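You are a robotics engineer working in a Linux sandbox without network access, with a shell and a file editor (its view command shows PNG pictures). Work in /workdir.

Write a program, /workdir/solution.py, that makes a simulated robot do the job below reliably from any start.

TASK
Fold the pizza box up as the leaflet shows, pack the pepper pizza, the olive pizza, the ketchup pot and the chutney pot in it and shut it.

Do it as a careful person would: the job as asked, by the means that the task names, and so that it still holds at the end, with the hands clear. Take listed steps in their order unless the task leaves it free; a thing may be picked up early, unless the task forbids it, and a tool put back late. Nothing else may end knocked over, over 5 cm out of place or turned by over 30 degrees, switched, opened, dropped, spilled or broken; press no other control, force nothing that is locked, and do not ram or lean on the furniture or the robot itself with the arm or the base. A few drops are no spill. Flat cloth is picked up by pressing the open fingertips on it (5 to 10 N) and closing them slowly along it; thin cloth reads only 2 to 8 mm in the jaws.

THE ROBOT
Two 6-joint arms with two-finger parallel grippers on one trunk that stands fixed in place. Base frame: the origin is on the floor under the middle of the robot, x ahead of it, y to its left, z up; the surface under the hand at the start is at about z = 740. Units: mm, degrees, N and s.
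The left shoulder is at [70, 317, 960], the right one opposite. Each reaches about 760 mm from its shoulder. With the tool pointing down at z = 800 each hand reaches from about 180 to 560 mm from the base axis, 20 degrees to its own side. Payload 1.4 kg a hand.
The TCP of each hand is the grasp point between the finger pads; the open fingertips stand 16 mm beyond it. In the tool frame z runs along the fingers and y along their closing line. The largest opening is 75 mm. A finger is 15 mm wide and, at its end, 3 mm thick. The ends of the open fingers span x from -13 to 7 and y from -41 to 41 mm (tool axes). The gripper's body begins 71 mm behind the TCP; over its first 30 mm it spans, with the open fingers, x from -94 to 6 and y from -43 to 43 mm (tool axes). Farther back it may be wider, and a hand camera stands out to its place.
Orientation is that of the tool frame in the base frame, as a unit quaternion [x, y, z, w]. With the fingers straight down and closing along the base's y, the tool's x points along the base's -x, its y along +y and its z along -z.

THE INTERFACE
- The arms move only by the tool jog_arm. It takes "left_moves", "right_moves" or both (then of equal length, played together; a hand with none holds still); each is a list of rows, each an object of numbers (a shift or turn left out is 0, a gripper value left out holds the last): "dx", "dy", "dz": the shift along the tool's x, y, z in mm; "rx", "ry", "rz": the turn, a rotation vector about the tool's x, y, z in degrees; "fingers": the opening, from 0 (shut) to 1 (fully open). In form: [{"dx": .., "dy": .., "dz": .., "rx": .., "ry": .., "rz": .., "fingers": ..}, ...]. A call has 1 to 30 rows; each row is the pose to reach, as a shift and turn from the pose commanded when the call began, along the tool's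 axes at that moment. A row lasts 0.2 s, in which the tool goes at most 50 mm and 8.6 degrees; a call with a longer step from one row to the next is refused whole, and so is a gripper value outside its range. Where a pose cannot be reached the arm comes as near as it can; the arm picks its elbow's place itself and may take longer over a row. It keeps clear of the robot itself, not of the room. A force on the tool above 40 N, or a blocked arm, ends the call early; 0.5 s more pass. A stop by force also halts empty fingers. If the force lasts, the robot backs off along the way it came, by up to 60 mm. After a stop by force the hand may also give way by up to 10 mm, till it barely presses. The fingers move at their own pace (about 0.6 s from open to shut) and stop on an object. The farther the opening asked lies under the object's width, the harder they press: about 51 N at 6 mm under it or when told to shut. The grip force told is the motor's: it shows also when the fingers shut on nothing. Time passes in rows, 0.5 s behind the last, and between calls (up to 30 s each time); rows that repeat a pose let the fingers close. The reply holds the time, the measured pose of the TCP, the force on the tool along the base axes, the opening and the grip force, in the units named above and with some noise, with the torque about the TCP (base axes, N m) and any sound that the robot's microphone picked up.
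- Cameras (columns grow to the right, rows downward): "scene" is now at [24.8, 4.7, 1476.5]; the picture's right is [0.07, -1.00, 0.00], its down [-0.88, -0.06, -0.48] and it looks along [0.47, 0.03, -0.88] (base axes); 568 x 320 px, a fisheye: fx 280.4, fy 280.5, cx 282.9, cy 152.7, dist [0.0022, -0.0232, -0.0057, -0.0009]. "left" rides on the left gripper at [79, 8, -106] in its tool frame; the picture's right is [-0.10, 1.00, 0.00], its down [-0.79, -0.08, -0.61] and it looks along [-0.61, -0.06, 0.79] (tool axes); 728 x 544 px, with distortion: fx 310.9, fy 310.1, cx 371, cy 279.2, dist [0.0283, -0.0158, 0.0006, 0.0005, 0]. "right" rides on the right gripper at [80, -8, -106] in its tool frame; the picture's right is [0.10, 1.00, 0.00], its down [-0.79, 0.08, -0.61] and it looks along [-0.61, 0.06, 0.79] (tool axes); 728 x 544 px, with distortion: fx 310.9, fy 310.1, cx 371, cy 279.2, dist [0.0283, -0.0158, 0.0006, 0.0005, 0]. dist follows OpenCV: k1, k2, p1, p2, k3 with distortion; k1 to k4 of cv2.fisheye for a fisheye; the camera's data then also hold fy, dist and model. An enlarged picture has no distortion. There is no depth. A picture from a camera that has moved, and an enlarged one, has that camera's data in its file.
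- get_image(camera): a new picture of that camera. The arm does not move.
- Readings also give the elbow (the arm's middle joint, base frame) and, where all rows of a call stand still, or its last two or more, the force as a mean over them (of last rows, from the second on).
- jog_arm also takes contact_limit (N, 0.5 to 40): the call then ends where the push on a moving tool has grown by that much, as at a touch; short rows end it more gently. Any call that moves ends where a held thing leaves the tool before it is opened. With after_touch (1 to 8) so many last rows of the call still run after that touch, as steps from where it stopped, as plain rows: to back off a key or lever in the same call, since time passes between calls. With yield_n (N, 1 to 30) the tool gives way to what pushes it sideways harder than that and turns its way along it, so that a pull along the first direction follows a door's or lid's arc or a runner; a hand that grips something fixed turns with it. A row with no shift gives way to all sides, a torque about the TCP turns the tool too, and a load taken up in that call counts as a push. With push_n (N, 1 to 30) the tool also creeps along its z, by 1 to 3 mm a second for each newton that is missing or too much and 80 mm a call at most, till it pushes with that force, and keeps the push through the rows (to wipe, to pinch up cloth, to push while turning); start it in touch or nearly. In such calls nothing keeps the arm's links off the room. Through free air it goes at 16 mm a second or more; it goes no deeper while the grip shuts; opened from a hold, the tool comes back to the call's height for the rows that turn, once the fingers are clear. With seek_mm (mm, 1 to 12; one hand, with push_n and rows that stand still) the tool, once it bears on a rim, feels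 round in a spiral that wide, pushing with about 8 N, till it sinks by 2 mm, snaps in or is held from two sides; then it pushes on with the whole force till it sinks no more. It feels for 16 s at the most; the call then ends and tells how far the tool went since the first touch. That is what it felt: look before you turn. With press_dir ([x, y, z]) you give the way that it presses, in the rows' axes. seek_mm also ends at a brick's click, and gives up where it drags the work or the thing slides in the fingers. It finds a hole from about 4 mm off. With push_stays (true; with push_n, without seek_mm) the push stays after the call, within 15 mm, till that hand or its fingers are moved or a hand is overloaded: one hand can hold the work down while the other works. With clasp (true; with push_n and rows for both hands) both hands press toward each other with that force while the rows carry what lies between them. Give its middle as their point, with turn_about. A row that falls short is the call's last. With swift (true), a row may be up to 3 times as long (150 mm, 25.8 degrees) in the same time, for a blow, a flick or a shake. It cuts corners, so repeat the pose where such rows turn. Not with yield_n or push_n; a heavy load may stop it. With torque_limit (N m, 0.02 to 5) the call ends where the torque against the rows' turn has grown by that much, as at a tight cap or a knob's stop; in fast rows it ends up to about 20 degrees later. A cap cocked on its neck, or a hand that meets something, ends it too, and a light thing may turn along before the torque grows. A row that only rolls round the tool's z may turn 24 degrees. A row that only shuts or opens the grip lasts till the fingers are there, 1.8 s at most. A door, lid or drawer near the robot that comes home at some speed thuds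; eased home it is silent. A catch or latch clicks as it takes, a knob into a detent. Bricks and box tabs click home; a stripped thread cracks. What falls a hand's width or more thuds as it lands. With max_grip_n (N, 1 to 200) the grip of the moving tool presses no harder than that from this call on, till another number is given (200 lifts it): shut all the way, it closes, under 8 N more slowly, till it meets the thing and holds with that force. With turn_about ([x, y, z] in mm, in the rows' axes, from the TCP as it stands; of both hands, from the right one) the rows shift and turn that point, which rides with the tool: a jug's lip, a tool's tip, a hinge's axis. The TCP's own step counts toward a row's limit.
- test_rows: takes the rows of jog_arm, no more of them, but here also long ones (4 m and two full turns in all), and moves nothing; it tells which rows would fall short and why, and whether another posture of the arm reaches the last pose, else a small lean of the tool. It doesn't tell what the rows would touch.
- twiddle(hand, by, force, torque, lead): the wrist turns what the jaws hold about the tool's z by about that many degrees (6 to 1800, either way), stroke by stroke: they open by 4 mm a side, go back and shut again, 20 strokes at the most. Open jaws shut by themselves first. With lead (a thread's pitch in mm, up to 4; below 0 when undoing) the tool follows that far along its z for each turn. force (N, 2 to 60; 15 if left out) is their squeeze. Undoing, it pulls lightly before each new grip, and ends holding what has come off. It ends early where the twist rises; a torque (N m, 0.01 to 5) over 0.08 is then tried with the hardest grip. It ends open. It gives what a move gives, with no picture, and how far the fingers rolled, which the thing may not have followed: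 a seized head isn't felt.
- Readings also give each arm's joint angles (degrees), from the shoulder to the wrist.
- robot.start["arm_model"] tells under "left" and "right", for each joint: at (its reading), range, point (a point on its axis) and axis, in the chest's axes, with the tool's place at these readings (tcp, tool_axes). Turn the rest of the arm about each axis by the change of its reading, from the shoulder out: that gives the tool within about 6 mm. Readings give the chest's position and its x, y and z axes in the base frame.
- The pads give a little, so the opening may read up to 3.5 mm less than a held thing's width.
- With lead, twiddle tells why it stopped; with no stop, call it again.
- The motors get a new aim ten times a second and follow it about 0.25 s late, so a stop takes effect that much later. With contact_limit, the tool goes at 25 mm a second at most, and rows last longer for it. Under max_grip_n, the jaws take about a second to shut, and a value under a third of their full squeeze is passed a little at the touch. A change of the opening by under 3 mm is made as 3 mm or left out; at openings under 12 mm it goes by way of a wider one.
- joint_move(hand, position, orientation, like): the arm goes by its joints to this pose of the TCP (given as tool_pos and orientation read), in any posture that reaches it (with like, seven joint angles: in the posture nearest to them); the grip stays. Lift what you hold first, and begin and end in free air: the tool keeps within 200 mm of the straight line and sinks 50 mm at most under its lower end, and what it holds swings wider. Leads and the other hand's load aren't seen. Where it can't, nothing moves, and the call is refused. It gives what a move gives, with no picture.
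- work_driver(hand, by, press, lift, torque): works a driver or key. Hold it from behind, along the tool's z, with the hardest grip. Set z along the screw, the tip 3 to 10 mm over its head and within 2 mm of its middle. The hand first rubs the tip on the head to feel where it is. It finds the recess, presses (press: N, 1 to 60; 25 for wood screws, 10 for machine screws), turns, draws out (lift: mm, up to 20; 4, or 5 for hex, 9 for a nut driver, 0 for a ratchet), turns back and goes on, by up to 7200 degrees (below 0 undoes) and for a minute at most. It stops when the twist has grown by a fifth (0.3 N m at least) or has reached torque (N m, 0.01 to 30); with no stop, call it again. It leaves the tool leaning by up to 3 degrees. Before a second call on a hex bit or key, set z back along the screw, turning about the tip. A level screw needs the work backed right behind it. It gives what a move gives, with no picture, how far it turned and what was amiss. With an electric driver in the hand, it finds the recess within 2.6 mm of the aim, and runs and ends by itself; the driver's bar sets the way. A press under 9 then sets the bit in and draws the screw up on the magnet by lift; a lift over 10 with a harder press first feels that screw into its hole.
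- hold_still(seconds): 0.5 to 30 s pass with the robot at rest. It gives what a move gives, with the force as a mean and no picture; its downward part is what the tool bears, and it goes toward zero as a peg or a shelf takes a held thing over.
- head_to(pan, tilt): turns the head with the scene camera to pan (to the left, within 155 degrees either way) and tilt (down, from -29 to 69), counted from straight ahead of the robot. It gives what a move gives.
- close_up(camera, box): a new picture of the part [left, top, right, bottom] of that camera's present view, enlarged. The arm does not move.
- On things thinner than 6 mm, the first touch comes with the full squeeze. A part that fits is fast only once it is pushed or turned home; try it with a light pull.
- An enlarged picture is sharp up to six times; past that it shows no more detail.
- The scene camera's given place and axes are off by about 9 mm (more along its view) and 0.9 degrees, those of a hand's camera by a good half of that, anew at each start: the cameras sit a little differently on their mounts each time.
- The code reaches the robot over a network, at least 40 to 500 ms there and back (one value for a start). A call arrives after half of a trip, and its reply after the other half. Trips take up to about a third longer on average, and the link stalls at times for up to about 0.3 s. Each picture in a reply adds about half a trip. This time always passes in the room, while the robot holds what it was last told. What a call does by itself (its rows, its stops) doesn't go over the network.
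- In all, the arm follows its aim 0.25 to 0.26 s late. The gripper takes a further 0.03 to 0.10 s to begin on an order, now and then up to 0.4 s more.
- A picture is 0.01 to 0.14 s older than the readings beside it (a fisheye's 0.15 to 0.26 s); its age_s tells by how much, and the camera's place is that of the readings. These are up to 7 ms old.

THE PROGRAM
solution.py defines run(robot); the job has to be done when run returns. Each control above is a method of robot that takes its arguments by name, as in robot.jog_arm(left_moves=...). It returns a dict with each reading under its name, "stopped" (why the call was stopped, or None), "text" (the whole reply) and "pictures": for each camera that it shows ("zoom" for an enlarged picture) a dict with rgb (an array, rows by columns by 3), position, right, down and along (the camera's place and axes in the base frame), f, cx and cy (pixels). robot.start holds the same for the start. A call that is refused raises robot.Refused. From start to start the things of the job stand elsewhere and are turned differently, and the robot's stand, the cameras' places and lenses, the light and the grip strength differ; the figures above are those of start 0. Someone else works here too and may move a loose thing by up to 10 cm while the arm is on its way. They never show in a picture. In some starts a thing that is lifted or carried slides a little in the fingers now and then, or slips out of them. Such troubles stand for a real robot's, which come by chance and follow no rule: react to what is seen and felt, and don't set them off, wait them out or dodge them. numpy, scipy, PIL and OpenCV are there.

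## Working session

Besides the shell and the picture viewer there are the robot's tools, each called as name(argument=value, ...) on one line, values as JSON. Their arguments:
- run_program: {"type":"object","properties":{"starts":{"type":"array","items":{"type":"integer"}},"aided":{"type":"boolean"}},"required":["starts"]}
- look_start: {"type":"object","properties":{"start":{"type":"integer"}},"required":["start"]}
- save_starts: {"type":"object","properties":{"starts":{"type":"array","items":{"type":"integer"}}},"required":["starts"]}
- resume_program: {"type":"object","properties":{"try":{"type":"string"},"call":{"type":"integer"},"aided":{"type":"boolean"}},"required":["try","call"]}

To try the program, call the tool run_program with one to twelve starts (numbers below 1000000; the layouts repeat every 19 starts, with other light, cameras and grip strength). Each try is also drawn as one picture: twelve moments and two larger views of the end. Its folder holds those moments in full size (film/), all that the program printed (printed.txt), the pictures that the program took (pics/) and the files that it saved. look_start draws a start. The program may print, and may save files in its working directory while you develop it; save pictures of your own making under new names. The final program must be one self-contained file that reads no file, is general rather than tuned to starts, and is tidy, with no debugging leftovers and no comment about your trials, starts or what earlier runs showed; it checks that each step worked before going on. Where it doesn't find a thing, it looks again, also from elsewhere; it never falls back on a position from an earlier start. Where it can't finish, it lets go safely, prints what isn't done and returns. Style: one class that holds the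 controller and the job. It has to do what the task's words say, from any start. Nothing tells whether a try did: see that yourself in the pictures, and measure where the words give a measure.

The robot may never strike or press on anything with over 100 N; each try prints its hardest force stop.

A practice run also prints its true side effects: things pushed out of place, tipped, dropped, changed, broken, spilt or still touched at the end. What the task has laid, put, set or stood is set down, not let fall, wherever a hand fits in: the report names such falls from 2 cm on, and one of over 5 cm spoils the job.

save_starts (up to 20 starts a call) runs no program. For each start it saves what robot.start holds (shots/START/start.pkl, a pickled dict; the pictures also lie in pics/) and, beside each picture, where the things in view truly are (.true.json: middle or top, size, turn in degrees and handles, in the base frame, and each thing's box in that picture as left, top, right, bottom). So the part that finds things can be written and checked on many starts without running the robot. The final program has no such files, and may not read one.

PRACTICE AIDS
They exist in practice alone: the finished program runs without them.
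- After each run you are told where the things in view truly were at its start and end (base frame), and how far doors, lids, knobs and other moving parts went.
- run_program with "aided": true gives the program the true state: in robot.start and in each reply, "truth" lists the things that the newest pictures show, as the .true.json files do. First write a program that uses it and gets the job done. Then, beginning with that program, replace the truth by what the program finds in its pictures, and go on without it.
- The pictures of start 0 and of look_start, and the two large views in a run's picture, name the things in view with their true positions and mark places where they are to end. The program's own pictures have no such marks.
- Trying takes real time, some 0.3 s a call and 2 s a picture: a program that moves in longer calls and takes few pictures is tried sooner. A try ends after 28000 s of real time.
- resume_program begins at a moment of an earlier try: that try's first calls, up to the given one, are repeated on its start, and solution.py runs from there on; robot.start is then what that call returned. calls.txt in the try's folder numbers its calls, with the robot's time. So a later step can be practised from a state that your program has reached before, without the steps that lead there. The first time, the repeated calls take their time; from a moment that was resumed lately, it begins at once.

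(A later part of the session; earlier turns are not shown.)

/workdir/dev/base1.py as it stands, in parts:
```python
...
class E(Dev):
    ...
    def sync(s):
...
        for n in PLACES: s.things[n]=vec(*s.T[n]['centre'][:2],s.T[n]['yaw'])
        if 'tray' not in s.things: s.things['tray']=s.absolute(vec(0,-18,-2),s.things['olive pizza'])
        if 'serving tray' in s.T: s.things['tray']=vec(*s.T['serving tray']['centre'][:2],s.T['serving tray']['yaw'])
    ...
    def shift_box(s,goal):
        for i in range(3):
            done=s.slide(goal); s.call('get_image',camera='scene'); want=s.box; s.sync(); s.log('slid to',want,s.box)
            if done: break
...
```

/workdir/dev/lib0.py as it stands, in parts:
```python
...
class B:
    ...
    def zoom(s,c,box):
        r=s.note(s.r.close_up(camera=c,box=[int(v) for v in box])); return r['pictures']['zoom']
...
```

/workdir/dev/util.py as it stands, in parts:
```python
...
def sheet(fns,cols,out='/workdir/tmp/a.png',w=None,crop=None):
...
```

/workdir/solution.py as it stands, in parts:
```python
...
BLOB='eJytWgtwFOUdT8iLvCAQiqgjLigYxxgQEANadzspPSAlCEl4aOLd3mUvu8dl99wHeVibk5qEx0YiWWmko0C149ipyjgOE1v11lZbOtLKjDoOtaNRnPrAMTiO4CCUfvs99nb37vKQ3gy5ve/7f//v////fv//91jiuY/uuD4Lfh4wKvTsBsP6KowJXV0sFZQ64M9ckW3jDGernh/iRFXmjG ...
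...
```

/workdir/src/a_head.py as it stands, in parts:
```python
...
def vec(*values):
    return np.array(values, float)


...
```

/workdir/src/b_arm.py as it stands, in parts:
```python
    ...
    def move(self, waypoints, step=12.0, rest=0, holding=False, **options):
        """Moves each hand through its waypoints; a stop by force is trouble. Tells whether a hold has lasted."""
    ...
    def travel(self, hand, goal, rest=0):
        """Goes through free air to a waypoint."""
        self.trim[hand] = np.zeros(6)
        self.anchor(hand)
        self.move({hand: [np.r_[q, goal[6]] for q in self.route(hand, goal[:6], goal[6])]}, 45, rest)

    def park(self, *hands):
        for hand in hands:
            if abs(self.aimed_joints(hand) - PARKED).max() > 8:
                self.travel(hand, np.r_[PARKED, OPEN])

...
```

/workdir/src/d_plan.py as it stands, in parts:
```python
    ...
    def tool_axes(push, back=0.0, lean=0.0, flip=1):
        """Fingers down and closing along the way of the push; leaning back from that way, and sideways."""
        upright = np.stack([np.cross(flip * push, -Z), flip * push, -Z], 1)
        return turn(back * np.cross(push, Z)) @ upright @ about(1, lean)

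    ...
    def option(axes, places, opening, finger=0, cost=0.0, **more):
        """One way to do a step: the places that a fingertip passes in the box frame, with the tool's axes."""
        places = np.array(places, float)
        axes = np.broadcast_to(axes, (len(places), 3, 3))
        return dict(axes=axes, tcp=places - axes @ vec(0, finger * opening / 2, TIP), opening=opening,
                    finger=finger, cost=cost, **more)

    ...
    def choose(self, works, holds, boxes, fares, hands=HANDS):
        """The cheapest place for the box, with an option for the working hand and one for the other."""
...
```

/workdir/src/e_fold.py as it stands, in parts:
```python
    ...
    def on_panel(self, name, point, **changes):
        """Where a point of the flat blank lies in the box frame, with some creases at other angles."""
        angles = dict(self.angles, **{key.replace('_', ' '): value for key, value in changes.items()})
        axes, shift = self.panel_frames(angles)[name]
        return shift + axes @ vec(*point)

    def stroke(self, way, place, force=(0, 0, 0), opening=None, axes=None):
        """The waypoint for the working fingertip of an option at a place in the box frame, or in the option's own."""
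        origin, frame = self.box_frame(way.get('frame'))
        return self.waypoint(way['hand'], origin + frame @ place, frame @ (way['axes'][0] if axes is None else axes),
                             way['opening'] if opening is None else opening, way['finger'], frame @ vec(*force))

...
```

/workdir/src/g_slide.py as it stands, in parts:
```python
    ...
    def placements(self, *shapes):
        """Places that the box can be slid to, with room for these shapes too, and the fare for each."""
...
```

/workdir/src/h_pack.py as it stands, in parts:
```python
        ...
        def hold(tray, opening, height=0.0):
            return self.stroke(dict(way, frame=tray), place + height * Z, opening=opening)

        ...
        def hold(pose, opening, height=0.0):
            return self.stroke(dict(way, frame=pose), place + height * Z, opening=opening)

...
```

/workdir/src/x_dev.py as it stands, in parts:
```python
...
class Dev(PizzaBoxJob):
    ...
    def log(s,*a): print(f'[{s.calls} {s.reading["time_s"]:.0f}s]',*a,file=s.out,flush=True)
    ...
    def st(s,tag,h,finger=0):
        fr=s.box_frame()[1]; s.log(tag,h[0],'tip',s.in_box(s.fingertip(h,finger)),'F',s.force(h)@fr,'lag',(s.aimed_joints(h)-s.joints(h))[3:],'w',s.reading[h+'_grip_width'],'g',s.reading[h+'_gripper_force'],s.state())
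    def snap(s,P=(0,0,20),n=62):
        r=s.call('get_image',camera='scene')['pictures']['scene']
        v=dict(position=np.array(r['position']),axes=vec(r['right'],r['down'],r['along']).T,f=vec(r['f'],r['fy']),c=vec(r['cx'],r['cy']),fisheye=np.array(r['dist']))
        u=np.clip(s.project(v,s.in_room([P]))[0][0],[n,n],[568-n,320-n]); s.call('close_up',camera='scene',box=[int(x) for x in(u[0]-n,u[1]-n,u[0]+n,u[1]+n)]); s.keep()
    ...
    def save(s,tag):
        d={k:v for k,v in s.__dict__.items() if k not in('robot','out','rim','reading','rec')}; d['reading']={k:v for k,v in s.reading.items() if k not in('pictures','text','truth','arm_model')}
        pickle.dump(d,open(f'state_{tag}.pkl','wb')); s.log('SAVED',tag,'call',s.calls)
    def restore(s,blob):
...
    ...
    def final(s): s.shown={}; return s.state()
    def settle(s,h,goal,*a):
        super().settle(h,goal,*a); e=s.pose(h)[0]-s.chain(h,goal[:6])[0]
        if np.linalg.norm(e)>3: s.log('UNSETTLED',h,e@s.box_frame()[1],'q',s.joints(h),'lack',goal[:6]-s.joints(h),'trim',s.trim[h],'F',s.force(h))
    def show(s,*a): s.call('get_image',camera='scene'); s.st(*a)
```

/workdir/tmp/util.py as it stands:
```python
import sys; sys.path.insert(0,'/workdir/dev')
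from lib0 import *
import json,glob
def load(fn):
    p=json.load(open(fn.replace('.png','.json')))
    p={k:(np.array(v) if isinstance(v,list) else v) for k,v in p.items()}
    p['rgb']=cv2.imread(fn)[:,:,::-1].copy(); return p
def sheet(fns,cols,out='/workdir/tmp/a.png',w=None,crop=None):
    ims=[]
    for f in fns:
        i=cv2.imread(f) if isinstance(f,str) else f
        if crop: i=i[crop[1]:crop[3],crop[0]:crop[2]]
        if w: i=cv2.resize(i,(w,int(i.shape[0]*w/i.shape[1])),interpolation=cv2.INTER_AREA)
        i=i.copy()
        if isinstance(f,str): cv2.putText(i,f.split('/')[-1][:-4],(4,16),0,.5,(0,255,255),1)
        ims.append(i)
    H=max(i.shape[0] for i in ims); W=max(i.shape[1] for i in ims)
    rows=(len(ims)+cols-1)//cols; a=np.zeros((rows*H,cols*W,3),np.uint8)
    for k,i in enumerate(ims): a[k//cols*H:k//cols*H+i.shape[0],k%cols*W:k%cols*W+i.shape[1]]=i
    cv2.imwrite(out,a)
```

```bash
cd /workdir; cat src/i_shut.py src/x_dev.py dev/base1.py dev/g5.py dev/g7.py dev/g9.py dev/h2.py dev/h3.py dev/h4.py mk.sh
```

```text
    # ---------------------------------------------------------------- shutting

    @staticmethod
    def lid_angles(swing):
        """The two creases behind the lid share its swing."""
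        wall = np.interp(swing, [0, 90, 150, 180], [0, 45, 86, 90])
        return {'back wall': wall, 'lid': swing - wall}

    def flap_pose(self, way, swing):
        """The place between the fingertips and the tool's axes that hold the flap."""
        start = self.angles['flap']
        flap = start - 0.5 * swing
        place = self.on_panel('flap', (way['x'], 329.5 + 18, CARD / 2), flap=flap, **self.lid_angles(swing))
        return place, self.tool_axes(-Y, 90 - swing - flap, way['lean'], way['flip'])

    def hook_pose(self, way, swing):
        """The place of the outer fingertip and the tool's axes that push the lid by its far corner."""
        back = np.interp(swing, [15, 90, 135, 168, 180], [way['back'], 12, 0, -30, -30])
        axes = self.tool_axes(-Y, back, way['lean'], way['flip'])
        corner, ahead = (self.on_panel('lid', (way['x'], y, 0), **self.lid_angles(swing)) for y in (331, 332))
        slant = max(back + swing - 90, 0)
        c, s = cos_sin(slant)
        along = turn(-slant * X) @ self.tool_axes(-Y, back)[:, 2] if slant == 0 else corner - ahead
        return corner + np.interp(swing, [15, 90, 135], [16, 24, 22]) * along, axes

    def shut_options(self):
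        options = []
        for x, lean, flip, back in itertools.product((-30, 0, 30), range(-36, 37, 12), (1, -1), (40, 28)):
            way = dict(x=x, lean=lean, flip=flip, back=back)
            poses = [self.flap_pose(way, swing) for swing in (0, 75)] + [self.hook_pose(way, swing) for swing in (15, 60, 100, 135, 168, 180)]
            places, axes = zip(*poses)
            options.append(self.option(np.array([axes[0], *axes]), [places[0] + 60 * Z, *places], OPEN, -flip,
                                       (lean / 45) ** 2 + abs(x) / 100 + (40 - back) / 30, **way))
        return options

    def crease_lid(self, way):
        """Lifts the lid by its flap, so that it stays off the table."""
        hand = way['hand']

        def hold(swing, opening, height=0.0):
            place, axes = self.flap_pose(way, swing)
            return self.stroke(dict(way, finger=0), place + height * Z, opening=opening, axes=axes)

        self.travel(hand, hold(0, 40, 60))
        self.settle(hand, hold(0, 40, 32))
        self.move({hand: [hold(0, 40), hold(0, 0)]}, 10, rest=4, max_grip_n=25)
        self.st('grip', hand)
        self.move({hand: [hold(swing, 0) for swing in np.linspace(0, 80, 17)]}, 14)
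        self.call('hold_still', seconds=10)
        self.show('up', hand)
        self.move({hand: [hold(swing, 0) for swing in np.linspace(80, 16, 13)] + [hold(16, 40)] * 3 + [hold(16, 40, 50)]}, 20)
        self.show('rest', hand)

    def shut_lid(self, way):
        hand = way['hand']

        def push(swing, opening=OPEN, asked=None, shift=(0, 0, 0), press=0.0):
            place, axes = self.hook_pose(way, swing)
            row = self.stroke(way, place + shift, -press * Z, opening, axes)
            return np.r_[row[:6], opening if asked is None else asked]

        swing = self.angles['back wall'] + self.angles['lid']
        self.travel(hand, push(swing, shift=(0, 25, 70)))
        self.settle(hand, push(swing, shift=(0, 25, 0)))
        self.move({hand: [push(swing)]}, 8)
        for end in (40, 70, 100, 120, 135, 150):
            self.move({hand: [push(angle) for angle in np.linspace(swing, end, 6)]}, 12)
            swing = end
            self.show(f'swing {end}', hand, way['finger'])
        self.move({hand: [push(150, 50), push(150, 34), push(150, 28, 0)]}, 6, rest=8, max_grip_n=5)
        self.show('tucked', hand, way['finger'])
        self.snap()
        for end in (158, 164, 168, 172):
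            width = self.reading[hand + '_grip_width']
            self.move({hand: [push(angle, width, 0) for angle in np.linspace(swing, end, 3)]}, 5)
            swing = end
            self.show(f'swing {end}', hand, way['finger'])
        self.snap()
        self.move({hand: [push(172, opening) for opening in (35, 45, 55, 65, OPEN)]}, 8, max_grip_n=200)
        self.anchor(hand)
        self.show('opened', hand, way['finger'])

import pickle, time, base64, zlib
np.set_printoptions(precision=1, suppress=True, linewidth=220)
SHORT={'lid flap':'flap','left lid wing':'left wing','right lid wing':'right wing'}
KNOWN={'mean force','time_s','tool_pos','orientation','contact_force','wrist_torque','grip_width','gripper_force','joint angles','elbow','chest position','chest axes','head pan, tilt','stopped','text','pictures','truth'}
class Dev(PizzaBoxJob):
    def __init__(s, robot):
        s.T={}; s.calls=0; s.out=open('log.txt','w'); s.rec=[]; s.truth(robot.start); super().__init__(robot)
    def truth(s,r):
        for t in r.get('truth',[]) or []: s.T[t['name']]=t
    def call(s,control,**kw):
        r=super().call(control,**kw); s.calls+=1; s.truth(r)
        if r.get('stopped'): s.log('STOPPED',r['stopped'])
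        for k in r:
            if 'joints allow' not in k and k not in KNOWN and k.replace('left_','').replace('right_','') not in KNOWN and control not in('get_image','close_up'): s.log('KEY',control,k,str(r[k])[:150])
        return r
    def log(s,*a): print(f'[{s.calls} {s.reading["time_s"]:.0f}s]',*a,file=s.out,flush=True)
    def tang(s): return {SHORT.get(n[10:],n[10:]):t['now'] for n,t in s.T.items() if 'now' in t and n.startswith('pizza box')}
    def tbox(s): b=s.T['pizza box']; return vec(*b['centre'][:2],b['yaw'])
    def state(s): return ' '.join(f"{''.join(w[0] for w in n.split()).upper()}={a:.0f}" for n,a in s.tang().items() if abs(a-s.__dict__.setdefault('shown',{}).get(n,0))>1.5 and not s.shown.__setitem__(n,a))+f" box{s.tbox()}"+(f" tilt{s.T['pizza box']['tilt']}" if s.T['pizza box']['tilt'] else '')
    def st(s,tag,h,finger=0):
        fr=s.box_frame()[1]; s.log(tag,h[0],'tip',s.in_box(s.fingertip(h,finger)),'F',s.force(h)@fr,'lag',(s.aimed_joints(h)-s.joints(h))[3:],'w',s.reading[h+'_grip_width'],'g',s.reading[h+'_gripper_force'],s.state())
    def snap(s,P=(0,0,20),n=62):
        r=s.call('get_image',camera='scene')['pictures']['scene']
        v=dict(position=np.array(r['position']),axes=vec(r['right'],r['down'],r['along']).T,f=vec(r['f'],r['fy']),c=vec(r['cx'],r['cy']),fisheye=np.array(r['dist']))
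        u=np.clip(s.project(v,s.in_room([P]))[0][0],[n,n],[568-n,320-n]); s.call('close_up',camera='scene',box=[int(x) for x in(u[0]-n,u[1]-n,u[0]+n,u[1]+n)]); s.keep()
    def keep(s):
        s.rec.append((s.calls,s.tbox(),s.tang(),{h:s.joints(h) for h in HANDS},dict(s.opening))); pickle.dump(s.rec,open('rec.pkl','wb'))
    def save(s,tag):
        d={k:v for k,v in s.__dict__.items() if k not in('robot','out','rim','reading','rec')}; d['reading']={k:v for k,v in s.reading.items() if k not in('pictures','text','truth','arm_model')}
        pickle.dump(d,open(f'state_{tag}.pkl','wb')); s.log('SAVED',tag,'call',s.calls)
    def restore(s,blob):
        d=pickle.loads(zlib.decompress(base64.b64decode(blob))); s.__dict__.update(d); s.adrift={h:True for h in HANDS}
    def route(s,h,goal,opening):
        t=time.process_time()
        try: return super().route(h,goal,opening)
        finally:
            if time.process_time()-t>1.5: s.log('route cpu',h,round(time.process_time()-t,1),s.clearance(h,np.array([s.aimed_joints(h),goal]),opening),s.aimed_joints(h),goal)
    def trace(s,h,l,e): pass
    def final(s): s.shown={}; return s.state()
    def settle(s,h,goal,*a):
        super().settle(h,goal,*a); e=s.pose(h)[0]-s.chain(h,goal[:6])[0]
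        if np.linalg.norm(e)>3: s.log('UNSETTLED',h,e@s.box_frame()[1],'q',s.joints(h),'lack',goal[:6]-s.joints(h),'trim',s.trim[h],'F',s.force(h))
    def show(s,*a): s.call('get_image',camera='scene'); s.st(*a)
LEAF={340:(530,-304,-144),327:(541,-304,-142)}
class E(Dev):
    PUSH=13; BACKS=(5,14); TILT=38; SQUEEZE=12; PRESS=31
    table_edge=(vec(.707,-.707),115.)
    def sync(s):
        if type(s.robot).__name__=='Fake' and s.box is not None and s.calls>40 and s.things: return
        s.box=s.tbox(); s.box[2]%=360; s.angles.update(s.tang()); s.obstacles.pop('tray',0)
        for n in PLACES: s.things[n]=vec(*s.T[n]['centre'][:2],s.T[n]['yaw'])
        if 'tray' not in s.things: s.things['tray']=s.absolute(vec(0,-18,-2),s.things['olive pizza'])
        if 'serving tray' in s.T: s.things['tray']=vec(*s.T['serving tray']['centre'][:2],s.T['serving tray']['yaw'])
    def begin(s):
        s.sync(); x,y,yaw=LEAF[int(s.box[0])]
        s.obstacles['leaflet']=(vec(x,y,TABLE),yaw,vec(-210,-96.5,0),vec(210,96.5,265),36)
        s.park('left','right'); s.call('head_to',pan=-10,tilt=62)
        for h in('right','left'):
            fits,tips=s.calibrate_hand(h); s.log(h,len(fits),s.offsets[h],s.mounts[h],tips is not None,'res',np.abs(s.hand_errors(fits,tips,s.offsets[h],s.mounts[h],s.box))[12:].max()); s.park(h)
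    def ready(s,works,holds,shapes=()):
        t=time.process_time()
        r=s.choose(works,holds,s.box[None],np.zeros(1))
        if r[0]>1.5:
            b,f=s.placements(*shapes); r=s.choose(works,holds,b,f); s.log('placements',len(b),r[:2],'cpu',round(time.process_time()-t,1))
            if len(r)>1 and abs(r[1]-s.box).max()>1:
                s.shift_box(r[1])
                r=s.choose(works,holds,s.box[None],np.zeros(1))
        if len(r)==1: raise Trouble('no plan')
        c,_,w,h=r; s.log('plan',round(c,2),w['hand'],{k:w[k] for k in('flip','lean','x','most','askew','top') if k in w},'x',w['axes'][0][:,0],'z',w['axes'][0][:,2],'hold',h and (h['spot'],h['axes'][0][:,2]),'cpu',round(time.process_time()-t,1))
        if h: s.park(w['hand']); s.travel(h['hand'],s.stroke(h,h['spot']+55*Z)); s.press(h)
        else: s.park(OTHER[w['hand']])
        s.travel(w['hand'],s.stroke(w,w['tcp'][0]+w['axes'][0]@vec(0,w['finger']*w['opening']/2,TIP)))
        return w,h
    def shift_box(s,goal):
        for i in range(3):
            done=s.slide(goal); s.call('get_image',camera='scene'); want=s.box; s.sync(); s.log('slid to',want,s.box)
            if done: break
    def ear(s,name,n=3):
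        for i in range(n):
            s.sync()
            if s.angles[name]>72: break
            w,h=s.ready(s.ear_options(name),s.hold_options([(x,y,0) for x in(-55,0,55) for y in(-55,0,60)],s.angles))
            s.fold_ear(w,name); s.let_up(h); s.snap()
            if type(s.robot).__name__=='Fake': s.angles[name]=.6*w['most']
        s.save(name.replace(' ','_'))
    def front(s):
        s.sync()
        w,h=s.ready(s.front_options(),s.hold_options([(x,y,0) for x in(-55,0,55) for y in(20,45,70)],s.angles))
        if s.angles['front wall']<15: s.lift_front(w); s.snap(); s.sync(); s.save('lifted')
        s.lock_front(w); s.let_up(h); s.snap(); s.save('front')
    def bent(s,name): return s.angles[name]+(s.angles['wall top'] if name=='inner wall' else 0)
    def solo(s,works): return s.ready(works,None)[0]
    def panel(s,name,goal,enough,n=4,dwell=0):
        s.call('get_image',camera='scene'); s.sync(); w=s.solo(s.straddle_options(name))
        for i in range(n):
            s.sync()
            if s.bent(name)>=enough: break
            try: s.straddle(w,s.bent(name),goal+(6 if s.bent(name)>enough-12 else 0),dwell)
            except Trouble as e:
                s.log('TROUBLE',e); s.move({w['hand']:[s.stroke(w,s.felt(w)+10*Z)]})
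        s.move({w['hand']:[s.stroke(w,s.felt(w)+60*Z,axes=w['axes'][2])]})
        s.snap(); s.save(name.replace(' ','_'))
def run(robot):
    s=E(robot); s.restore(BLOB)
    try:
        s.panel('left side',150,85,n=5,dwell=10); s.panel('right side',150,85,n=5,dwell=10)
        s.ear('left front ear'); s.ear('right front ear')
        s.panel('inner wall',172,85,n=6,dwell=8)
        s.front()
    except Trouble as e: print('TROUBLE',e)
    print(s.final())
def run(robot):
    s=E(robot); s.restore(BLOB)
    try: s.ear('right back ear')
    except Trouble as e: print('TROUBLE',e)
    print(s.final())
def run(robot):
    s=E(robot); s.restore(BLOB)
    try:
        s.panel('flap',172,92,n=6,dwell=10)
        s.panel('left wing',150,83,n=5,dwell=10); s.panel('right wing',150,83,n=5,dwell=10)
    except Trouble as e: print('TROUBLE',e)
    print(s.final())
class F(E):
    def lid_pose(s,x,lean,flip,top,wall,lid,inset=0):
        back=np.interp(wall+lid,[0,20,70,130],[10,15,top,top])
        axes=s.tool_axes(-Y,back,lean,flip)
        e=np.interp(wall+lid,[0,12,90,135],[0,12,14,24])
        on=s.on_panel('lid',(x,331-e,-inset),back_wall=wall,lid=lid)
        c=s.on_panel('lid',(x,331,0),back_wall=wall,lid=lid)
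        z=s.tool_axes(-Y,back,0,flip)[:,2]; n=s.tool_axes(-Y,back,0,1)[:,1]
        tip=c+e*z
        return (tip if (tip-on)@(s.on_panel('lid',(x,331,-1),back_wall=wall,lid=lid)-c)>0 else on),axes
    def lid_options(s):
        o=[]
        for x,lean,flip,top in itertools.product((-30,0,30),(-30,-15,0,15,30),(1,-1),(30,45,60)):
            p,a=zip(*[s.lid_pose(x,lean,flip,top,w,l) for w,l in((0,0),(0,0),(45,0),(90,0),(90,35))])
            p=list(p); p[0]=p[0]+vec(0,10,70)
            o.append(s.option(np.array(a),p,OPEN,-flip,(lean/45)**2+abs(x)/100,x=x,lean=lean,flip=flip,top=top))
        return o
def run(robot):
    s=F(robot); s.restore(BLOB); s.sync()
    w,hold=s.ready(s.lid_options(),s.hold_options([(x,y,0) for x in(-55,0,55) for y in(-55,0)],s.angles)); h=w['hand']
    def P(wall,lid,d=(0,0,0),f=(0,0,0),o=OPEN,ask=None):
        p,a=s.lid_pose(w['x'],w['lean'],w['flip'],w['top'],wall,lid); r=s.stroke(w,p+d,f,o,a); return np.r_[r[:6],o if ask is None else ask]
    def T(tag): s.call('get_image',camera='scene'); s.st(tag,h,w['finger'])
    s.settle(h,P(0,0,(0,10,15))); s.move({h:[P(0,0,(0,10,1)),P(0,0,(0,0,1)),P(0,0,(0,0,1),(0,-5,0))]},5); T('touch')
    s.move({h:[P(a,0,f=(0,-4,1)) for a in(2,4,6)]},5); T('6')
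    s.move({h:[P(a,0,f=(0,-2,1)) for a in(9,12,16,20)]},8); T('20')
    for a in(45,70,90): s.move({h:[P(b,0,f=(0,-1,0)) for b in np.linspace(a-20,a,5)]},15); T(str(a))
    s.move({h:[P(90,b,f=(0,-1,0)) for b in np.linspace(5,35,6)]},15); T('l30'); s.snap()
    s.call('hold_still',seconds=20); T('dwell')
    s.w=w; s.hold=hold; s.save('lid30')
    s.move({h:[P(90-b,35-b*.7) for b in np.linspace(0,45,9)]+[P(45,3,(0,10,40))]},15); s.let_up(hold); s.park('left'); T('rest'); s.snap((0,60,60),80); s.save('raised')
    print(open('log.txt').read())
def run(robot):
    s=E(robot); s.restore(BLOB); s.sync()
    t=time.process_time(); c,box,tray,way=s.plan_packing(list(PLACES)); home=s.things['tray']; s.log('plan',c,box,tray,home,way['hand'],way['spot'],way['axes'][0][:,2],time.process_time()-t)
    if abs(box-s.box).max()>1: s.shift_box(box)
    def look(): s.call('get_image',camera='scene'); s.sync()
    if abs(tray-home).max()>1: s.log(s.draw_tray(way,tray)); s.park(*HANDS); look(); s.log(s.things); s.snap()
    s.save('drawn')
    for n in PLACES:
        c,w,goal=s.plan_carry(n); s.log('plan',n,c,w['hand'],w['lean'],s.relative(goal,s.box))
        s.log(s.carry(n,w,goal)); s.park(*HANDS); look(); s.log(s.relative(s.things[n],s.box),s.T[n]['tilt'])
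    s.snap()
    if abs(tray-home).max()>1: s.log(s.draw_tray(way,home)); s.park(*HANDS); look(); s.log(s.things['tray'])
    s.save('packed')
def run(robot):
    s=E(robot); s.restore(BLOB); s.sync()
    o=s.shut_options(); sh=[{**s.angles,**s.lid_angles(a)} for a in(30,60,90)]
    b,f=s.placements(*sh); r=s.choose(o,None,b,f); s.log('plan',r[:2],{k:r[2][k] for k in('hand','x','lean','flip','back')})
    if abs(r[1]-s.box).max()>1: s.shift_box(r[1])
    r=s.choose(o,None,s.box[None],np.zeros(1)); w=r[2]; s.log('plan',r[:2],{k:r[2][k] for k in('hand','x','lean','flip','back')})
    s.park(OTHER[w['hand']]); s.w=w
    s.crease_lid(w); s.sync(); s.save('creased')
    s.shut_lid(w); s.save('opened')
    print(s.final())
#!/bin/bash
# mk.sh experiment.py [state.pkl] : builds a development solution.py
cd /workdir; cat src/[a-w]_*.py src/x_dev.py dev/base1.py > solution.py
if [ -n "$2" ]; then python -c "
import base64,zlib,sys; print('BLOB=%r'%base64.b64encode(zlib.compress(open('$2','rb').read())).decode())" >> solution.py; else echo "BLOB=None" >> solution.py; fi
cat $1 >> solution.py; python -m py_compile solution.py
```

```bash
cd /workdir; cat tmp/v.py tmp/l tmp/fake.py; ls runs/043_start8 runs/043_start8/pics | head -60; tmp/l 041 | tail -30
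```

```text
from util import *
import sys,os
d=sorted(glob.glob('/workdir/runs/*'),key=os.path.getmtime)[-1] if sys.argv[1]=='-' else glob.glob(f'/workdir/runs/{int(sys.argv[1]):03d}_*')[0]
pat=sys.argv[2].split(','); cols=int(sys.argv[3]); w=int(sys.argv[4])
f=[x for x in sorted(glob.glob(d+'/pics/*.png')) if any(p in os.path.basename(x) for p in pat) and '000_' not in os.path.basename(x)]
if len(sys.argv)>5: f=eval('f['+sys.argv[5]+']')
print(d,len(f)); sheet(f,cols,w=w)
#!/bin/bash
python /workdir/tmp/lg.py "$@" | sed -E 's/^\[([0-9]+) [0-9]+s\]/\1/; s/ tip / /; s/np.float64//g; s/array//g; s/; the commanded pose is now the measured one//' | cut -c1-200
"""kinematic stand-in for the robot: catches code errors and planning failures"""
import sys,pickle,json,numpy as np,importlib.util,os
from scipy.spatial.transform import Rotation as Rot
sp=importlib.util.spec_from_file_location('sol','/workdir/solution.py'); sol=importlib.util.module_from_spec(sp); sp.loader.exec_module(sol)
class Fake:
    Refused=Exception
    def __init__(s,st):
        s.start=pickle.load(open(f'/workdir/shots/{st}/start.pkl','rb')); s.start['truth']=json.load(open(f'/workdir/shots/{st}/pics/000_scene.true.json'))['things']
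        s.r={k:v for k,v in s.start.items() if k not in('pictures','truth')}; s.r['stopped']=None
        s.p={h:(np.array(s.r[h+'_tool_pos']),Rot.from_quat(s.r[h+'_orientation']).as_matrix()) for h in('left','right')}
    def jog_arm(s,left_moves=None,right_moves=None,**kw):
        s.g=kw.get('max_grip_n',getattr(s,'g',0))
        for h,m in(('left',left_moves),('right',right_moves)):
            if not m: continue
            assert len(m)<=30; p0,R0=s.p[h]; lp,lR=p0,R0
            for r in m:
                p=p0+R0@[r['dx'],r['dy'],r['dz']]; R=R0@Rot.from_rotvec([r['rx'],r['ry'],r['rz']],degrees=True).as_matrix()
                assert np.linalg.norm(p-lp)<50 and np.degrees(Rot.from_matrix(lR.T@R).magnitude())<8.6; lp,lR=p,R
            s.p[h]=p,R; s.r=dict(s.r); s.r[h+'_tool_pos']=p.tolist(); s.r[h+'_orientation']=Rot.from_matrix(R).as_quat().tolist(); s.r[h+'_grip_width']=m[-1]['fingers']*75 or (48 if s.g in(3,6) else 2.5); n=len(m)
        s.r['time_s']+=.7+.2*n; return s.r
    def get_image(s,camera): return {'pictures':s.start['pictures']}
    def close_up(s,**k): return {'pictures':{}}
    def joint_move(s,**k): return s.r
    def head_to(s,**k): return s.r
    def hold_still(s,**k): return s.r
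if __name__=='__main__':
    os.makedirs('/workdir/tmp/fk',exist_ok=True); os.chdir('/workdir/tmp/fk')
    def cal(s,h):
        for q in s.lookouts(h,6): s.travel(h,np.r_[q,75])
        raise_=s.picture(h); return [],None
    sol.Dev.calibrate_hand=cal
    sol.Dev.hand_errors=lambda s,*a:np.zeros(13)
    for st in sys.argv[1:]:
        f=Fake(int(st))
        if sol.BLOB:
            import zlib,base64; d=pickle.loads(zlib.decompress(base64.b64decode(sol.BLOB))); f.r=dict(d['reading']); f.p=dict(d['aim'])
        sol.run(f); os.system('grep -E "plan" log.txt; tail -1 log.txt')
runs/043_start8:
calls.txt
film
film.png
log.txt
pics
printed.txt
rec.pkl
solution.py
state_drawn.pkl
state_packed.pkl

runs/043_start8/pics:
792_zoom.json
792_zoom.png
809_scene.json
809_scene.png
827_scene.json
827_scene.png
828_scene.json
828_scene.png
829_zoom.json
829_zoom.png
848_scene.json
848_scene.png
863_scene.json
863_scene.png
885_scene.json
885_scene.png
906_scene.json
906_scene.png
907_scene.json
907_scene.png
908_zoom.json
908_zoom.png
921_scene.json
921_scene.png
725 plan 0.16 right {'flip': 1, 'lean': 0, 'x': 0, 'top': 60} x [1 0 0] z [0 -0.2 -1] hold (([55., -55., 3]), ([-0.3, 0 , -0.9])) cpu 0.3
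733 hold l [58.6 -55.6 -0.8] F [1.4 0.9 25] w 0.0 g 23.2 box[460 75 151]
740 touch r [-0.5 326.2 0.3] F [-1.2 -1.5 -0.8] w 75.1 g 0.1
742 6 r [-0.8 325.6 17] F [-4.2 -1.2 -2.5] w 75.1 g 0.1 L=2
744 20 r [-0.8 315.7 65.2] F [-0.5 1.5 -3.9] w 75.1 g 0.1 L=9
746 45 r [0.4 263.3 148.8] F [-1.4 3.1 -1.1] w 75.1 g 0.0 L=27
748 70 r [1.8 176.4 204.2] F [-1.7 0.6 2.4] w 75.1 g 0.0 L=41 F=85
750 90 r [3.5 100.2 218.3] F [4 5.3 -0.6] w 75.1 g 0.1 BW=2
752 l30 r [3.5 7 183.7] F [3.4 7.4 -0.3] w 75.1 g 0.1
756 dwell r [3.3 5.2 183.8] F [0.6 1.5 0.5] w 75.1 g 0.1
756 SAVED lid30 call 756
760 rest r [3.1 256.9 201.5] F [2.6 0.4 -2.6] w 75.1 g 0.1 L=11 F=82
762 SAVED raised call 762
```

View /workdir/start0/pics/000_scene.png

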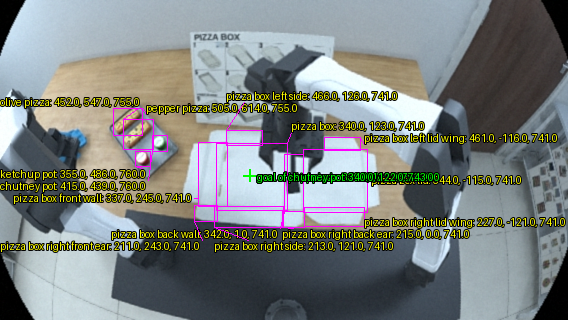

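```bash
cd /workdir/tmp; python - <<'E'
from util import *
import glob
f=['/workdir/runs/043_start8/pics/908_zoom.png']+sorted(glob.glob('/workdir/runs/041_start8/pics/*zoom.png'))[-2:]
print(f); sheet(f,3,w=520)
E
cat util.py | head -60; ls /workdir/runs/00*/pics | grep -i zoom | head
```

```text
['/workdir/runs/043_start8/pics/908_zoom.png', '/workdir/runs/041_start8/pics/821_zoom.png', '/workdir/runs/041_start8/pics/829_zoom.png']
import sys; sys.path.insert(0,'/workdir/dev')
from lib0 import *
import json,glob
def load(fn):
    p=json.load(open(fn.replace('.png','.json')))
    p={k:(np.array(v) if isinstance(v,list) else v) for k,v in p.items()}
    p['rgb']=cv2.imread(fn)[:,:,::-1].copy(); return p
def sheet(fns,cols,out='/workdir/tmp/a.png',w=None,crop=None):
    ims=[]
    for f in fns:
        i=cv2.imread(f) if isinstance(f,str) else f
        if crop: i=i[crop[1]:crop[3],crop[0]:crop[2]]
        if w: i=cv2.resize(i,(w,int(i.shape[0]*w/i.shape[1])),interpolation=cv2.INTER_AREA)
        i=i.copy()
        if isinstance(f,str): cv2.putText(i,f.split('/')[-1][:-4],(4,16),0,.5,(0,255,255),1)
        ims.append(i)
    H=max(i.shape[0] for i in ims); W=max(i.shape[1] for i in ims)
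    rows=(len(ims)+cols-1)//cols; a=np.zeros((rows*H,cols*W,3),np.uint8)
    for k,i in enumerate(ims): a[k//cols*H:k//cols*H+i.shape[0],k%cols*W:k%cols*W+i.shape[1]]=i
    cv2.imwrite(out,a)
def scatter(x,y,c=None,title='',W=400,H=300):
    a=np.full((H,W,3),255,np.uint8); x=np.array(x,float); y=np.array(y,float)
    lo=np.array([x.min(),y.min()]); hi=np.array([x.max(),y.max()])+1e-9
    def px(u,v): return int(20+(u-lo[0])/(hi[0]-lo[0])*(W-40)),int(H-20-(v-lo[1])/(hi[1]-lo[1])*(H-50))
    cv2.line(a,px(0,lo[1]),px(0,hi[1]),(200,200,200)); cv2.line(a,px(lo[0],0),px(hi[0],0),(200,200,200))
    for i in range(len(x)): cv2.circle(a,px(x[i],y[i]),2,[(200,0,0),(0,0,220),(0,150,0),(0,150,200),(150,0,150)][0 if c is None else int(c[i])%5],-1)
    cv2.putText(a,f'{title} x[{lo[0]:.2f},{hi[0]:.2f}] y[{lo[1]:.2f},{hi[1]:.2f}]',(4,16),0,.42,(0,0,0),1); return a
004_zoom.json
004_zoom.png
005_zoom.json
005_zoom.png
006_zoom.json
006_zoom.png
007_zoom.json
007_zoom.png
008_zoom.json
008_zoom.png
```

View /workdir/tmp/a.png

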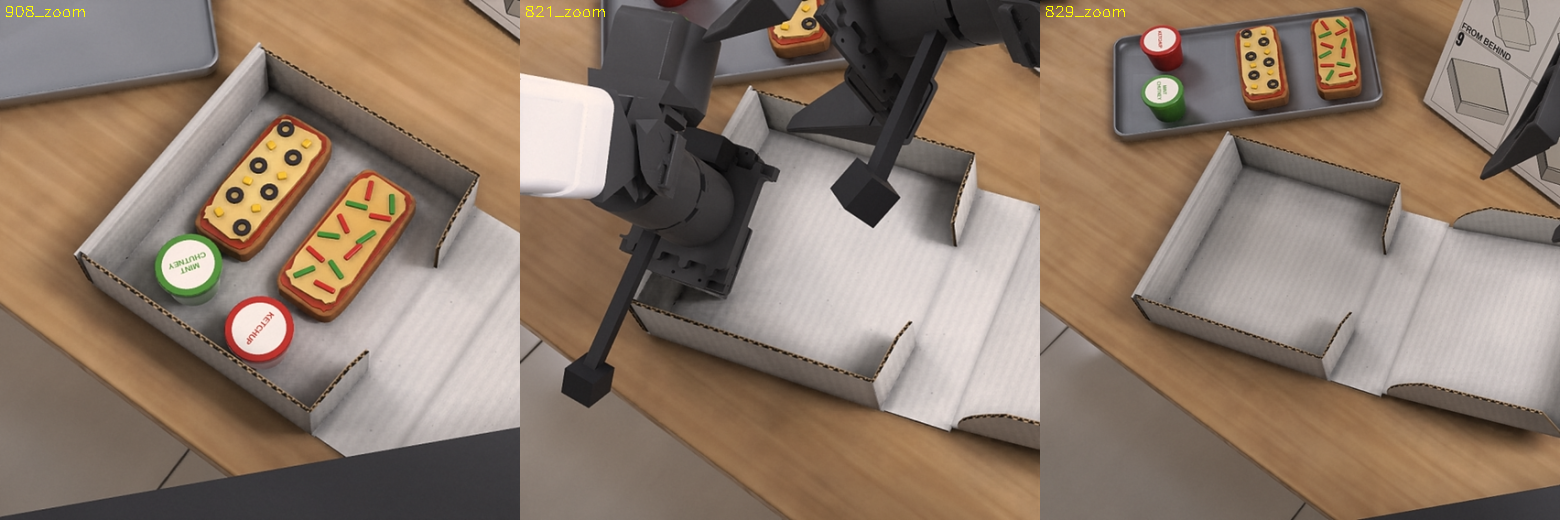

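```bash
cd /workdir; tmp/l 044 | head -12; grep -n "" runs/044_start8/calls.txt | sed -n '1,3p;850,880p' | cut -c1-140
cat > src/i_shut.py <<'E'

    # ---------------------------------------------------------------- shutting

    def lid_pose(self, way, wall, lid, reach):
        """The place of the shut fingertips and the tool's axes that push the lid so far from its crease."""
        swing = wall + lid
        back = np.interp(swing, [0, 60, 95, 130, 180], [way['back'], 44, 44, way['late'], way['late']])
        axes = self.tool_axes(-Y, back, way['lean'], way['flip'])
        on_face, corner = (self.on_panel('lid', (way['x'], 146.7 + s, -2.5), back_wall=wall, lid=lid) for s in (reach, 184))
        if swing < 75:
            return corner + (184 - reach) * self.tool_axes(-Y, back - 14)[:, 2], axes
        return on_face, axes

    def shut_options(self):
        """Ways to lift the lid by its far edge, to push the back wall upright and the lid down."""
        path = [(0, 0, 184), (20, 20, 164), (45, 45, 160), (45, 45, 48), (90, 30, 48), (90, 90, 95)]
        options = []
        for x, lean, flip, back, late in itertools.product((-30, 0, 30), range(-36, 37, 12), (1, -1), (44, 34), (40, 20)):
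            way = dict(x=x, lean=lean, flip=flip, back=back, late=late)
            places, axes = zip(*[self.lid_pose(way, *stage) for stage in path])
            options.append(self.option(np.array([axes[0], *axes]), [places[0] + vec(0, 15, 70), *places], 0,
                                       cost=(lean / 45) ** 2 + abs(x) / 100 + (44 - back) / 30, foot=places[0], **way))
        return options

    def cage_options(self):
        """Ways to hold the front wall so that the inner finger leads the flap into the box."""
        options = []
        for x, lean, flip in itertools.product((-30, 0, 30), range(-36, 37, 12), (1, -1)):
            axes, place = self.tool_axes(Y, 32, lean, flip), vec(x, -90.5, 41)
            options.append(self.option(axes, [place - 60 * axes[:, 2], place], 36, cost=(lean / 45) ** 2 + abs(x) / 100, spot=place))
        return options

    def cage(self, hold):
        hand, place, along = hold['hand'], hold['spot'], hold['axes'][0][:, 2]
        self.travel(hand, self.stroke(hold, place - 60 * along))
        self.settle(hand, self.stroke(hold, place - 25 * along))
        self.settle(hand, self.stroke(hold, place), 8)
        self.move({hand: [self.stroke(hold, place, opening=0)]}, rest=8, max_grip_n=8)
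        self.st('caged', hand)

    def raise_lid(self, way):
        hand = way['hand']

        def push(wall, lid, reach, shift=(0, 0, 0), force=(0, 0, 0)):
            place, axes = self.lid_pose(way, wall, lid, reach)
            return self.stroke(way, place + shift, force, axes=axes)

        def go(tag, start, end, count=6, step=12, **more):
            self.move({hand: [push(*stage, **more) for stage in np.linspace(start, end, count)[1:]]}, step)
            self.show(tag, hand)

        self.travel(hand, push(0, 0, 184, (0, 15, 70)))
        self.settle(hand, push(0, 0, 184, (0, 14, 14)))
        self.move({hand: [push(0, 0, 184, (0, 14, 2)), push(0, 0, 184, (0, 2, 3)), push(0, 0, 184, (0, 2, 3), (0, -5, 0))]}, 5)
        self.show('touch', hand)
        go('4', (0, 0, 181), (2, 2, 181), 3, 5, force=(0, -4, 1))
        go('16', (2, 2, 181), (8, 8, 168), 5, 8, force=(0, -2, 1))
        go('40', (8, 8, 168), (20, 20, 162))
        go('90', (20, 20, 162), (45, 45, 158), 9)
        self.snap((0, 60, 80), 80)
        go('low', (45, 45, 158), (47, 45, 48))
        self.snap((0, 60, 80), 80)
        go('wall', (47, 45, 48), (90, 32, 48), step=8)
        self.snap((0, 60, 80), 80)
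        self.push, self.go = None, None
        go('e48', (90, 32, 48), (91, 42, 55), 3, 6)
        go('e38', (91, 42, 55), (91, 52, 66), 3, 6)
        go('e25', (91, 52, 66), (91, 65, 80), 3, 6)
        self.snap((0, 0, 60), 62)
        go('e15', (91, 65, 80), (91, 75, 88), 3, 6)
        go('e8', (91, 75, 88), (91, 82, 92), 3, 6)
        self.snap((0, 0, 60), 62)
E
cat > dev/h5.py <<'E'
def run(robot):
    s=E(robot); s.restore(BLOB); s.sync()
    o=s.shut_options(); c=s.cage_options(); sh=[{**s.angles,'back wall':a,'lid':a} for a in(15,30,45)]
    b,f=s.placements(*sh); r=s.choose(o,c,b,f); s.log('plan',r[:2],{k:r[2][k] for k in('hand','x','lean','flip','back','late')})
    if abs(r[1]-s.box).max()>1: s.shift_box(r[1])
    r=s.choose(o,c,s.box[None],np.zeros(1)); w=r[2]; h=r[3]; s.log('plan',r[:2],{k:r[2][k] for k in('hand','x','lean','flip','back','late')},h['spot'],h['axes'][0][:,2])
    s.park(w['hand']); s.w=w; s.h=h
    s.cage(h); s.save('caged')
    try: s.raise_lid(w)
    except Trouble as e: print(e)
    s.save('lowered'); print(s.final())
E
./mk.sh dev/h5.py runs/043_start8/state_packed.pkl; cd tmp; python fake.py 8
```

```text
854 plan ((3.468822509939086), ([467., 111., 151])) {'hand': 'left', 'x': -30, 'lean': -36, 'flip': 1, 'back': 28}
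861 slid l [100.9 -56.2 31.6] F [5.6 1 1.2] w 2.4 g 25.3 box[466 105 150] tilt1
863 slid to [467 111 151] [466 105 150]
863 plan ((1.34244228801058), ([466., 105., 150])) {'hand': 'left', 'x': -30, 'lean': -36, 'flip': 1, 'back': 28}
873 grip l [-29.4 331.4 20.2] F [-2.4 2.2 1.2] w 2.4 g 24.5 box[468 109 150]
877 up l [-28.9 156.9 225.6] F [-5 1.9 0.1] w 2.4 g 25.0 BW=10 L=9 box[519 199 150] tilt20
879 rest l [-29.9 324.4 122.1] F [-1.8 -0.1 -4.2] w 40.5 g 0.0 BW=0 L=-0 F=78 box[477 110 149]
879 SAVED creased call 879
885 STOPPED stopped in row 1 (left hand): the force on the tool passed its limit at 44 N (the readings are from after the stop)
885 KEY jog_arm stops so far 1, the hardest at 44 N
885 KEY jog_arm stopped in row 1 (left hand) the force on the tool passed its limit at 44 N (the readings are from after the stop)

1:1 3.0 s jog_arm
2:2 6.3 s jog_arm
3:3 7.5 s head_to
850:850 1558.2 s jog_arm
851:851 1560.5 s jog_arm
852:852 1561.3 s joint_move
853:853 1566.2 s jog_arm
854:854 1566.3 s get_image
855:855 1567.6 s joint_move
856:856 1574.1 s jog_arm
857:857 1575.3 s jog_arm
858:858 1576.2 s jog_arm
859:859 1580.0 s jog_arm
860:860 1583.8 s jog_arm
861:861 1584.6 s jog_arm
862:862 1586.7 s jog_arm
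863:863 1586.8 s get_image
864:864 1587.7 s joint_move
865:865 1591.1 s jog_arm
866:866 1592.0 s joint_move
867:867 1593.0 s jog_arm
868:868 1594.0 s jog_arm
869:869 1594.8 s jog_arm
870:870 1595.8 s jog_arm
871:871 1596.6 s jog_arm
872:872 1597.4 s jog_arm
873:873 1601.9 s jog_arm
874:874 1608.5 s jog_arm
875:875 1609.8 s jog_arm
876:876 1620.4 s hold_still
877:877 1620.5 s get_image
878:878 1625.2 s jog_arm
879:879 1625.3 s get_image
880:880 1626.2 s joint_move
[854 1566s] plan (np.float64(2.6638251431822533), array([467., 111., 151.])) {'hand': 'right', 'x': 0, 'lean': 12, 'flip': 1, 'back': 44, 'late': 40}
[865 1585s] plan (np.float64(0.5350026332431678), array([467., 111., 151.])) {'hand': 'right', 'x': 0, 'lean': 12, 'flip': 1, 'back': 44, 'late': 40} [  0.  -90.5  41. ] [-0.4  0.5 -0.8]
[909 1627s] SAVED lowered call 909
LBE=86 LS=91 LW=86 RFE=90 RBE=85 RS=92 RW=92 FW=90 WT=81 LFE=90 IW=98 F=82 box[347.  -9. 136.]
```

resume_program(try="043_start8", call=854, aided=true)

```text
start 8: the program ran to its end; ended at 1639 s after 59 calls; force stops 0; side effects: box front is still touched; box roll is still touched; box inner is still touched; picture: runs/045_start8/film.png
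truly, at the start (base frame, mm): pizza box middle [340.0, -9.0, 741.0], turned 137.0 degrees; pepper pizza middle [720.0, -13.0, 755.0], turned 178.0 degrees; pizza box inside top [338.0, -10.0, 743.0], turned 137.0 degrees; olive pizza middle [719.0, 73.0, 755.0], turned -178.0 degrees; ketchup pot middle [757.0, 181.0, 760.0], turned -180.0 degrees; chutney pot middle [681.0, 181.0, 760.0], turned -180.0 degrees; pizza box back wall middle [256.0, -98.0, 741.0], turned to -0.0 degrees (shut 90.0, open 0.0); pizza box left back ear middle [349.0, -184.0, 741.0], turned to 0.0 degrees (shut 90.0, open 0.0); pizza box left side middle [432.0, -96.0, 741.0], turned to 0.0 degrees (shut 90.0, open 0.0); pizza box lid middle [177.0, -183.0, 741.0], turned to 0.0 degrees (shut 90.0, open 0.0); pizza box left lid wing middle [259.0, -265.0, 741.0], turned to 0.0 degrees (shut 90.0, open 0.0); pizza box right front ear middle [331.0, 167.0, 741.0], turned to -0.0 degrees (shut 90.0, open 0.0); pizza box right back ear middle [164.0, -11.0, 741.0], turned to 0.0 degrees (shut 90.0, open 0.0); pizza box right side middle [247.0, 77.0, 741.0], turned to 0.0 degrees (shut 90.0, open 0.0); pizza box right lid wing middle [89.0, -106.0, 741.0], turned to 0.0 degrees (shut 90.0, open 0.0); box leaflet middle [530.0, -304.0, 873.0], turned -144.0 degrees
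truly, at the end (base frame, mm): pizza box middle [470.0, 103.0, 742.0], turned 149.0 degrees; pepper pizza middle [469.0, 60.0, 754.0], turned 147.0 degrees; pizza box inside top [469.0, 102.0, 743.0], turned 149.0 degrees; olive pizza middle [511.0, 123.0, 754.0], turned 149.0 degrees; ketchup pot middle [395.0, 115.0, 759.0], turned 146.0 degrees; chutney pot middle [437.0, 168.0, 759.0], turned 115.0 degrees; pizza box wall top middle [518.0, 184.0, 792.0], turned to 85.8 degrees (shut 90.0, open 0.0); pizza box front wall middle [520.0, 187.0, 767.0], turned to 89.5 degrees (shut 90.0, open 0.0); pizza box inner wall middle [516.0, 181.0, 767.0], turned to 93.4 degrees (shut 90.0, open 0.0); pizza box right front ear middle [456.0, 221.0, 766.0], turned to 89.6 degrees (shut 90.0, open 0.0); pizza box left side middle [557.0, 52.0, 767.0], turned to 91.4 degrees (shut 90.0, open 0.0); pizza box left back ear middle [484.0, -16.0, 766.0], turned to 85.8 degrees (shut 90.0, open 0.0); pizza box right side middle [383.0, 155.0, 767.0], turned to 90.2 degrees (shut 90.0, open 0.0); pizza box right back ear middle [358.0, 59.0, 766.0], turned to 84.7 degrees (shut 90.0, open 0.0); pizza box back wall middle [408.0, -1.0, 742.0], turned to -0.1 degrees (shut 90.0, open 0.0); pizza box lid middle [354.0, -93.0, 783.0], turned to 27.3 degrees (shut 90.0, open 0.0)
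truly, parts that move: pizza box back wall turns from 90 (shut) to 0 (open) degrees: -0 at the start, -0.2 to 7.6 on the way, -0.1 at the end; pizza box left back ear turns from 90 (shut) to 0 (open) degrees: 0 at the start, 0 to 85.8 on the way, 85.8 at the end; pizza box left side turns from 90 (shut) to 0 (open) degrees: 0 at the start, 0 to 91.4 on the way, 91.4 at the end; pizza box lid turns from 90 (shut) to 0 (open) degrees: 0 at the start, 0 to 75.1 on the way, 27.3 at the end; pizza box left lid wing turns from 90 (shut) to 0 (open) degrees: 0 at the start, 0 to 85.5 on the way, 85.5 at the end; pizza box right front ear turns from 90 (shut) to 0 (open) degrees: -0 at the start, -0 to 89.6 on the way, 89.6 at the end; pizza box right back ear turns from 90 (shut) to 0 (open) degrees: 0 at the start, 0 to 84.7 on the way, 84.7 at the end; pizza box right side turns from 90 (shut) to 0 (open) degrees: 0 at the start, 0 to 91.5 on the way, 90.2 at the end
LBE=86 LS=91 L=27 LW=86 RFE=90 RBE=85 RS=90 RW=92 FW=90 WT=86 LFE=90 IW=93 F=82 box[470. 103. 149.]
```

```bash
cd /workdir; tmp/l 045; cd tmp; python v.py 45 zoom 3 520
```

```text
854 plan ((2.6638251431822533), ([467., 111., 151])) {'hand': 'right', 'x': 0, 'lean': 12, 'flip': 1, 'back': 44, 'late': 40}
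864 slid l [99.8 -55.4 32.2] F [-3.6 -1 -0.6] w 2.4 g 25.4 box[467 104 150] tilt1
866 slid to [467 111 151] [467 104 150]
866 plan ((0.6888888888888889), ([467., 104., 150])) {'hand': 'right', 'x': 0, 'lean': 12, 'flip': 1, 'back': 34, 'late': 40} [0 -90.5 41] [-0.4 0.5 -0.8]
874 caged l [-1.9 -91.7 39.6] F [7.6 5.4 2] w 14.6 g 11.5 WT=82 IW=97 box[465 99 150]
874 SAVED caged call 874
881 touch r [-1.7 330.6 1.3] F [-1.2 4.7 4] w 0.0 g 41.3 box[467 101 150]
883 4 r [-1.8 328.4 7.5] F [-5.1 4.6 -5.1] w 0.0 g 41.8 box[468 102 150]
885 16 r [0.1 323.7 35.3] F [-0.8 6.6 -4.4] w 0.0 g 41.1 L=6 box[469 103 150]
887 40 r [3.5 287.5 106.9] F [-0.9 9.4 1.7] w 0.0 g 40.8 L=36 WT=85 IW=94 box[471 106 149]
889 90 r [0.9 134.5 198.2] F [5.7 5.3 -0.1] w 0.0 g 41.5 BW=8 L=75
893 low r [1.7 134 87.9] F [-0.7 0.4 3.5] w 0.0 g 41.5 BW=-0 L=27 box[470 104 149]
897 wall r [-1.3 71.7 97.8] F [4.4 7.4 1.6] w 0.0 g 41.1
901 e48 r [-0.8 58.5 98.3] F [4.7 7.2 1.7] w 0.0 g 41.3
903 e38 r [-1 42.6 98.6] F [4.4 8.3 1.7] w 0.0 g 41.2
905 e25 r [-0.7 22.1 91.3] F [4.8 8.1 1.4] w 0.0 g 41.2
909 e15 r [-1.3 9.5 80.4] F [6.1 8.6 2.1] w 0.0 g 41.4 box[470 103 149]
911 e8 r [-0.1 4.8 69.2] F [5 8.5 1] w 0.0 g 41.8
913 SAVED lowered call 913

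/workdir/runs/045_start8 5
```

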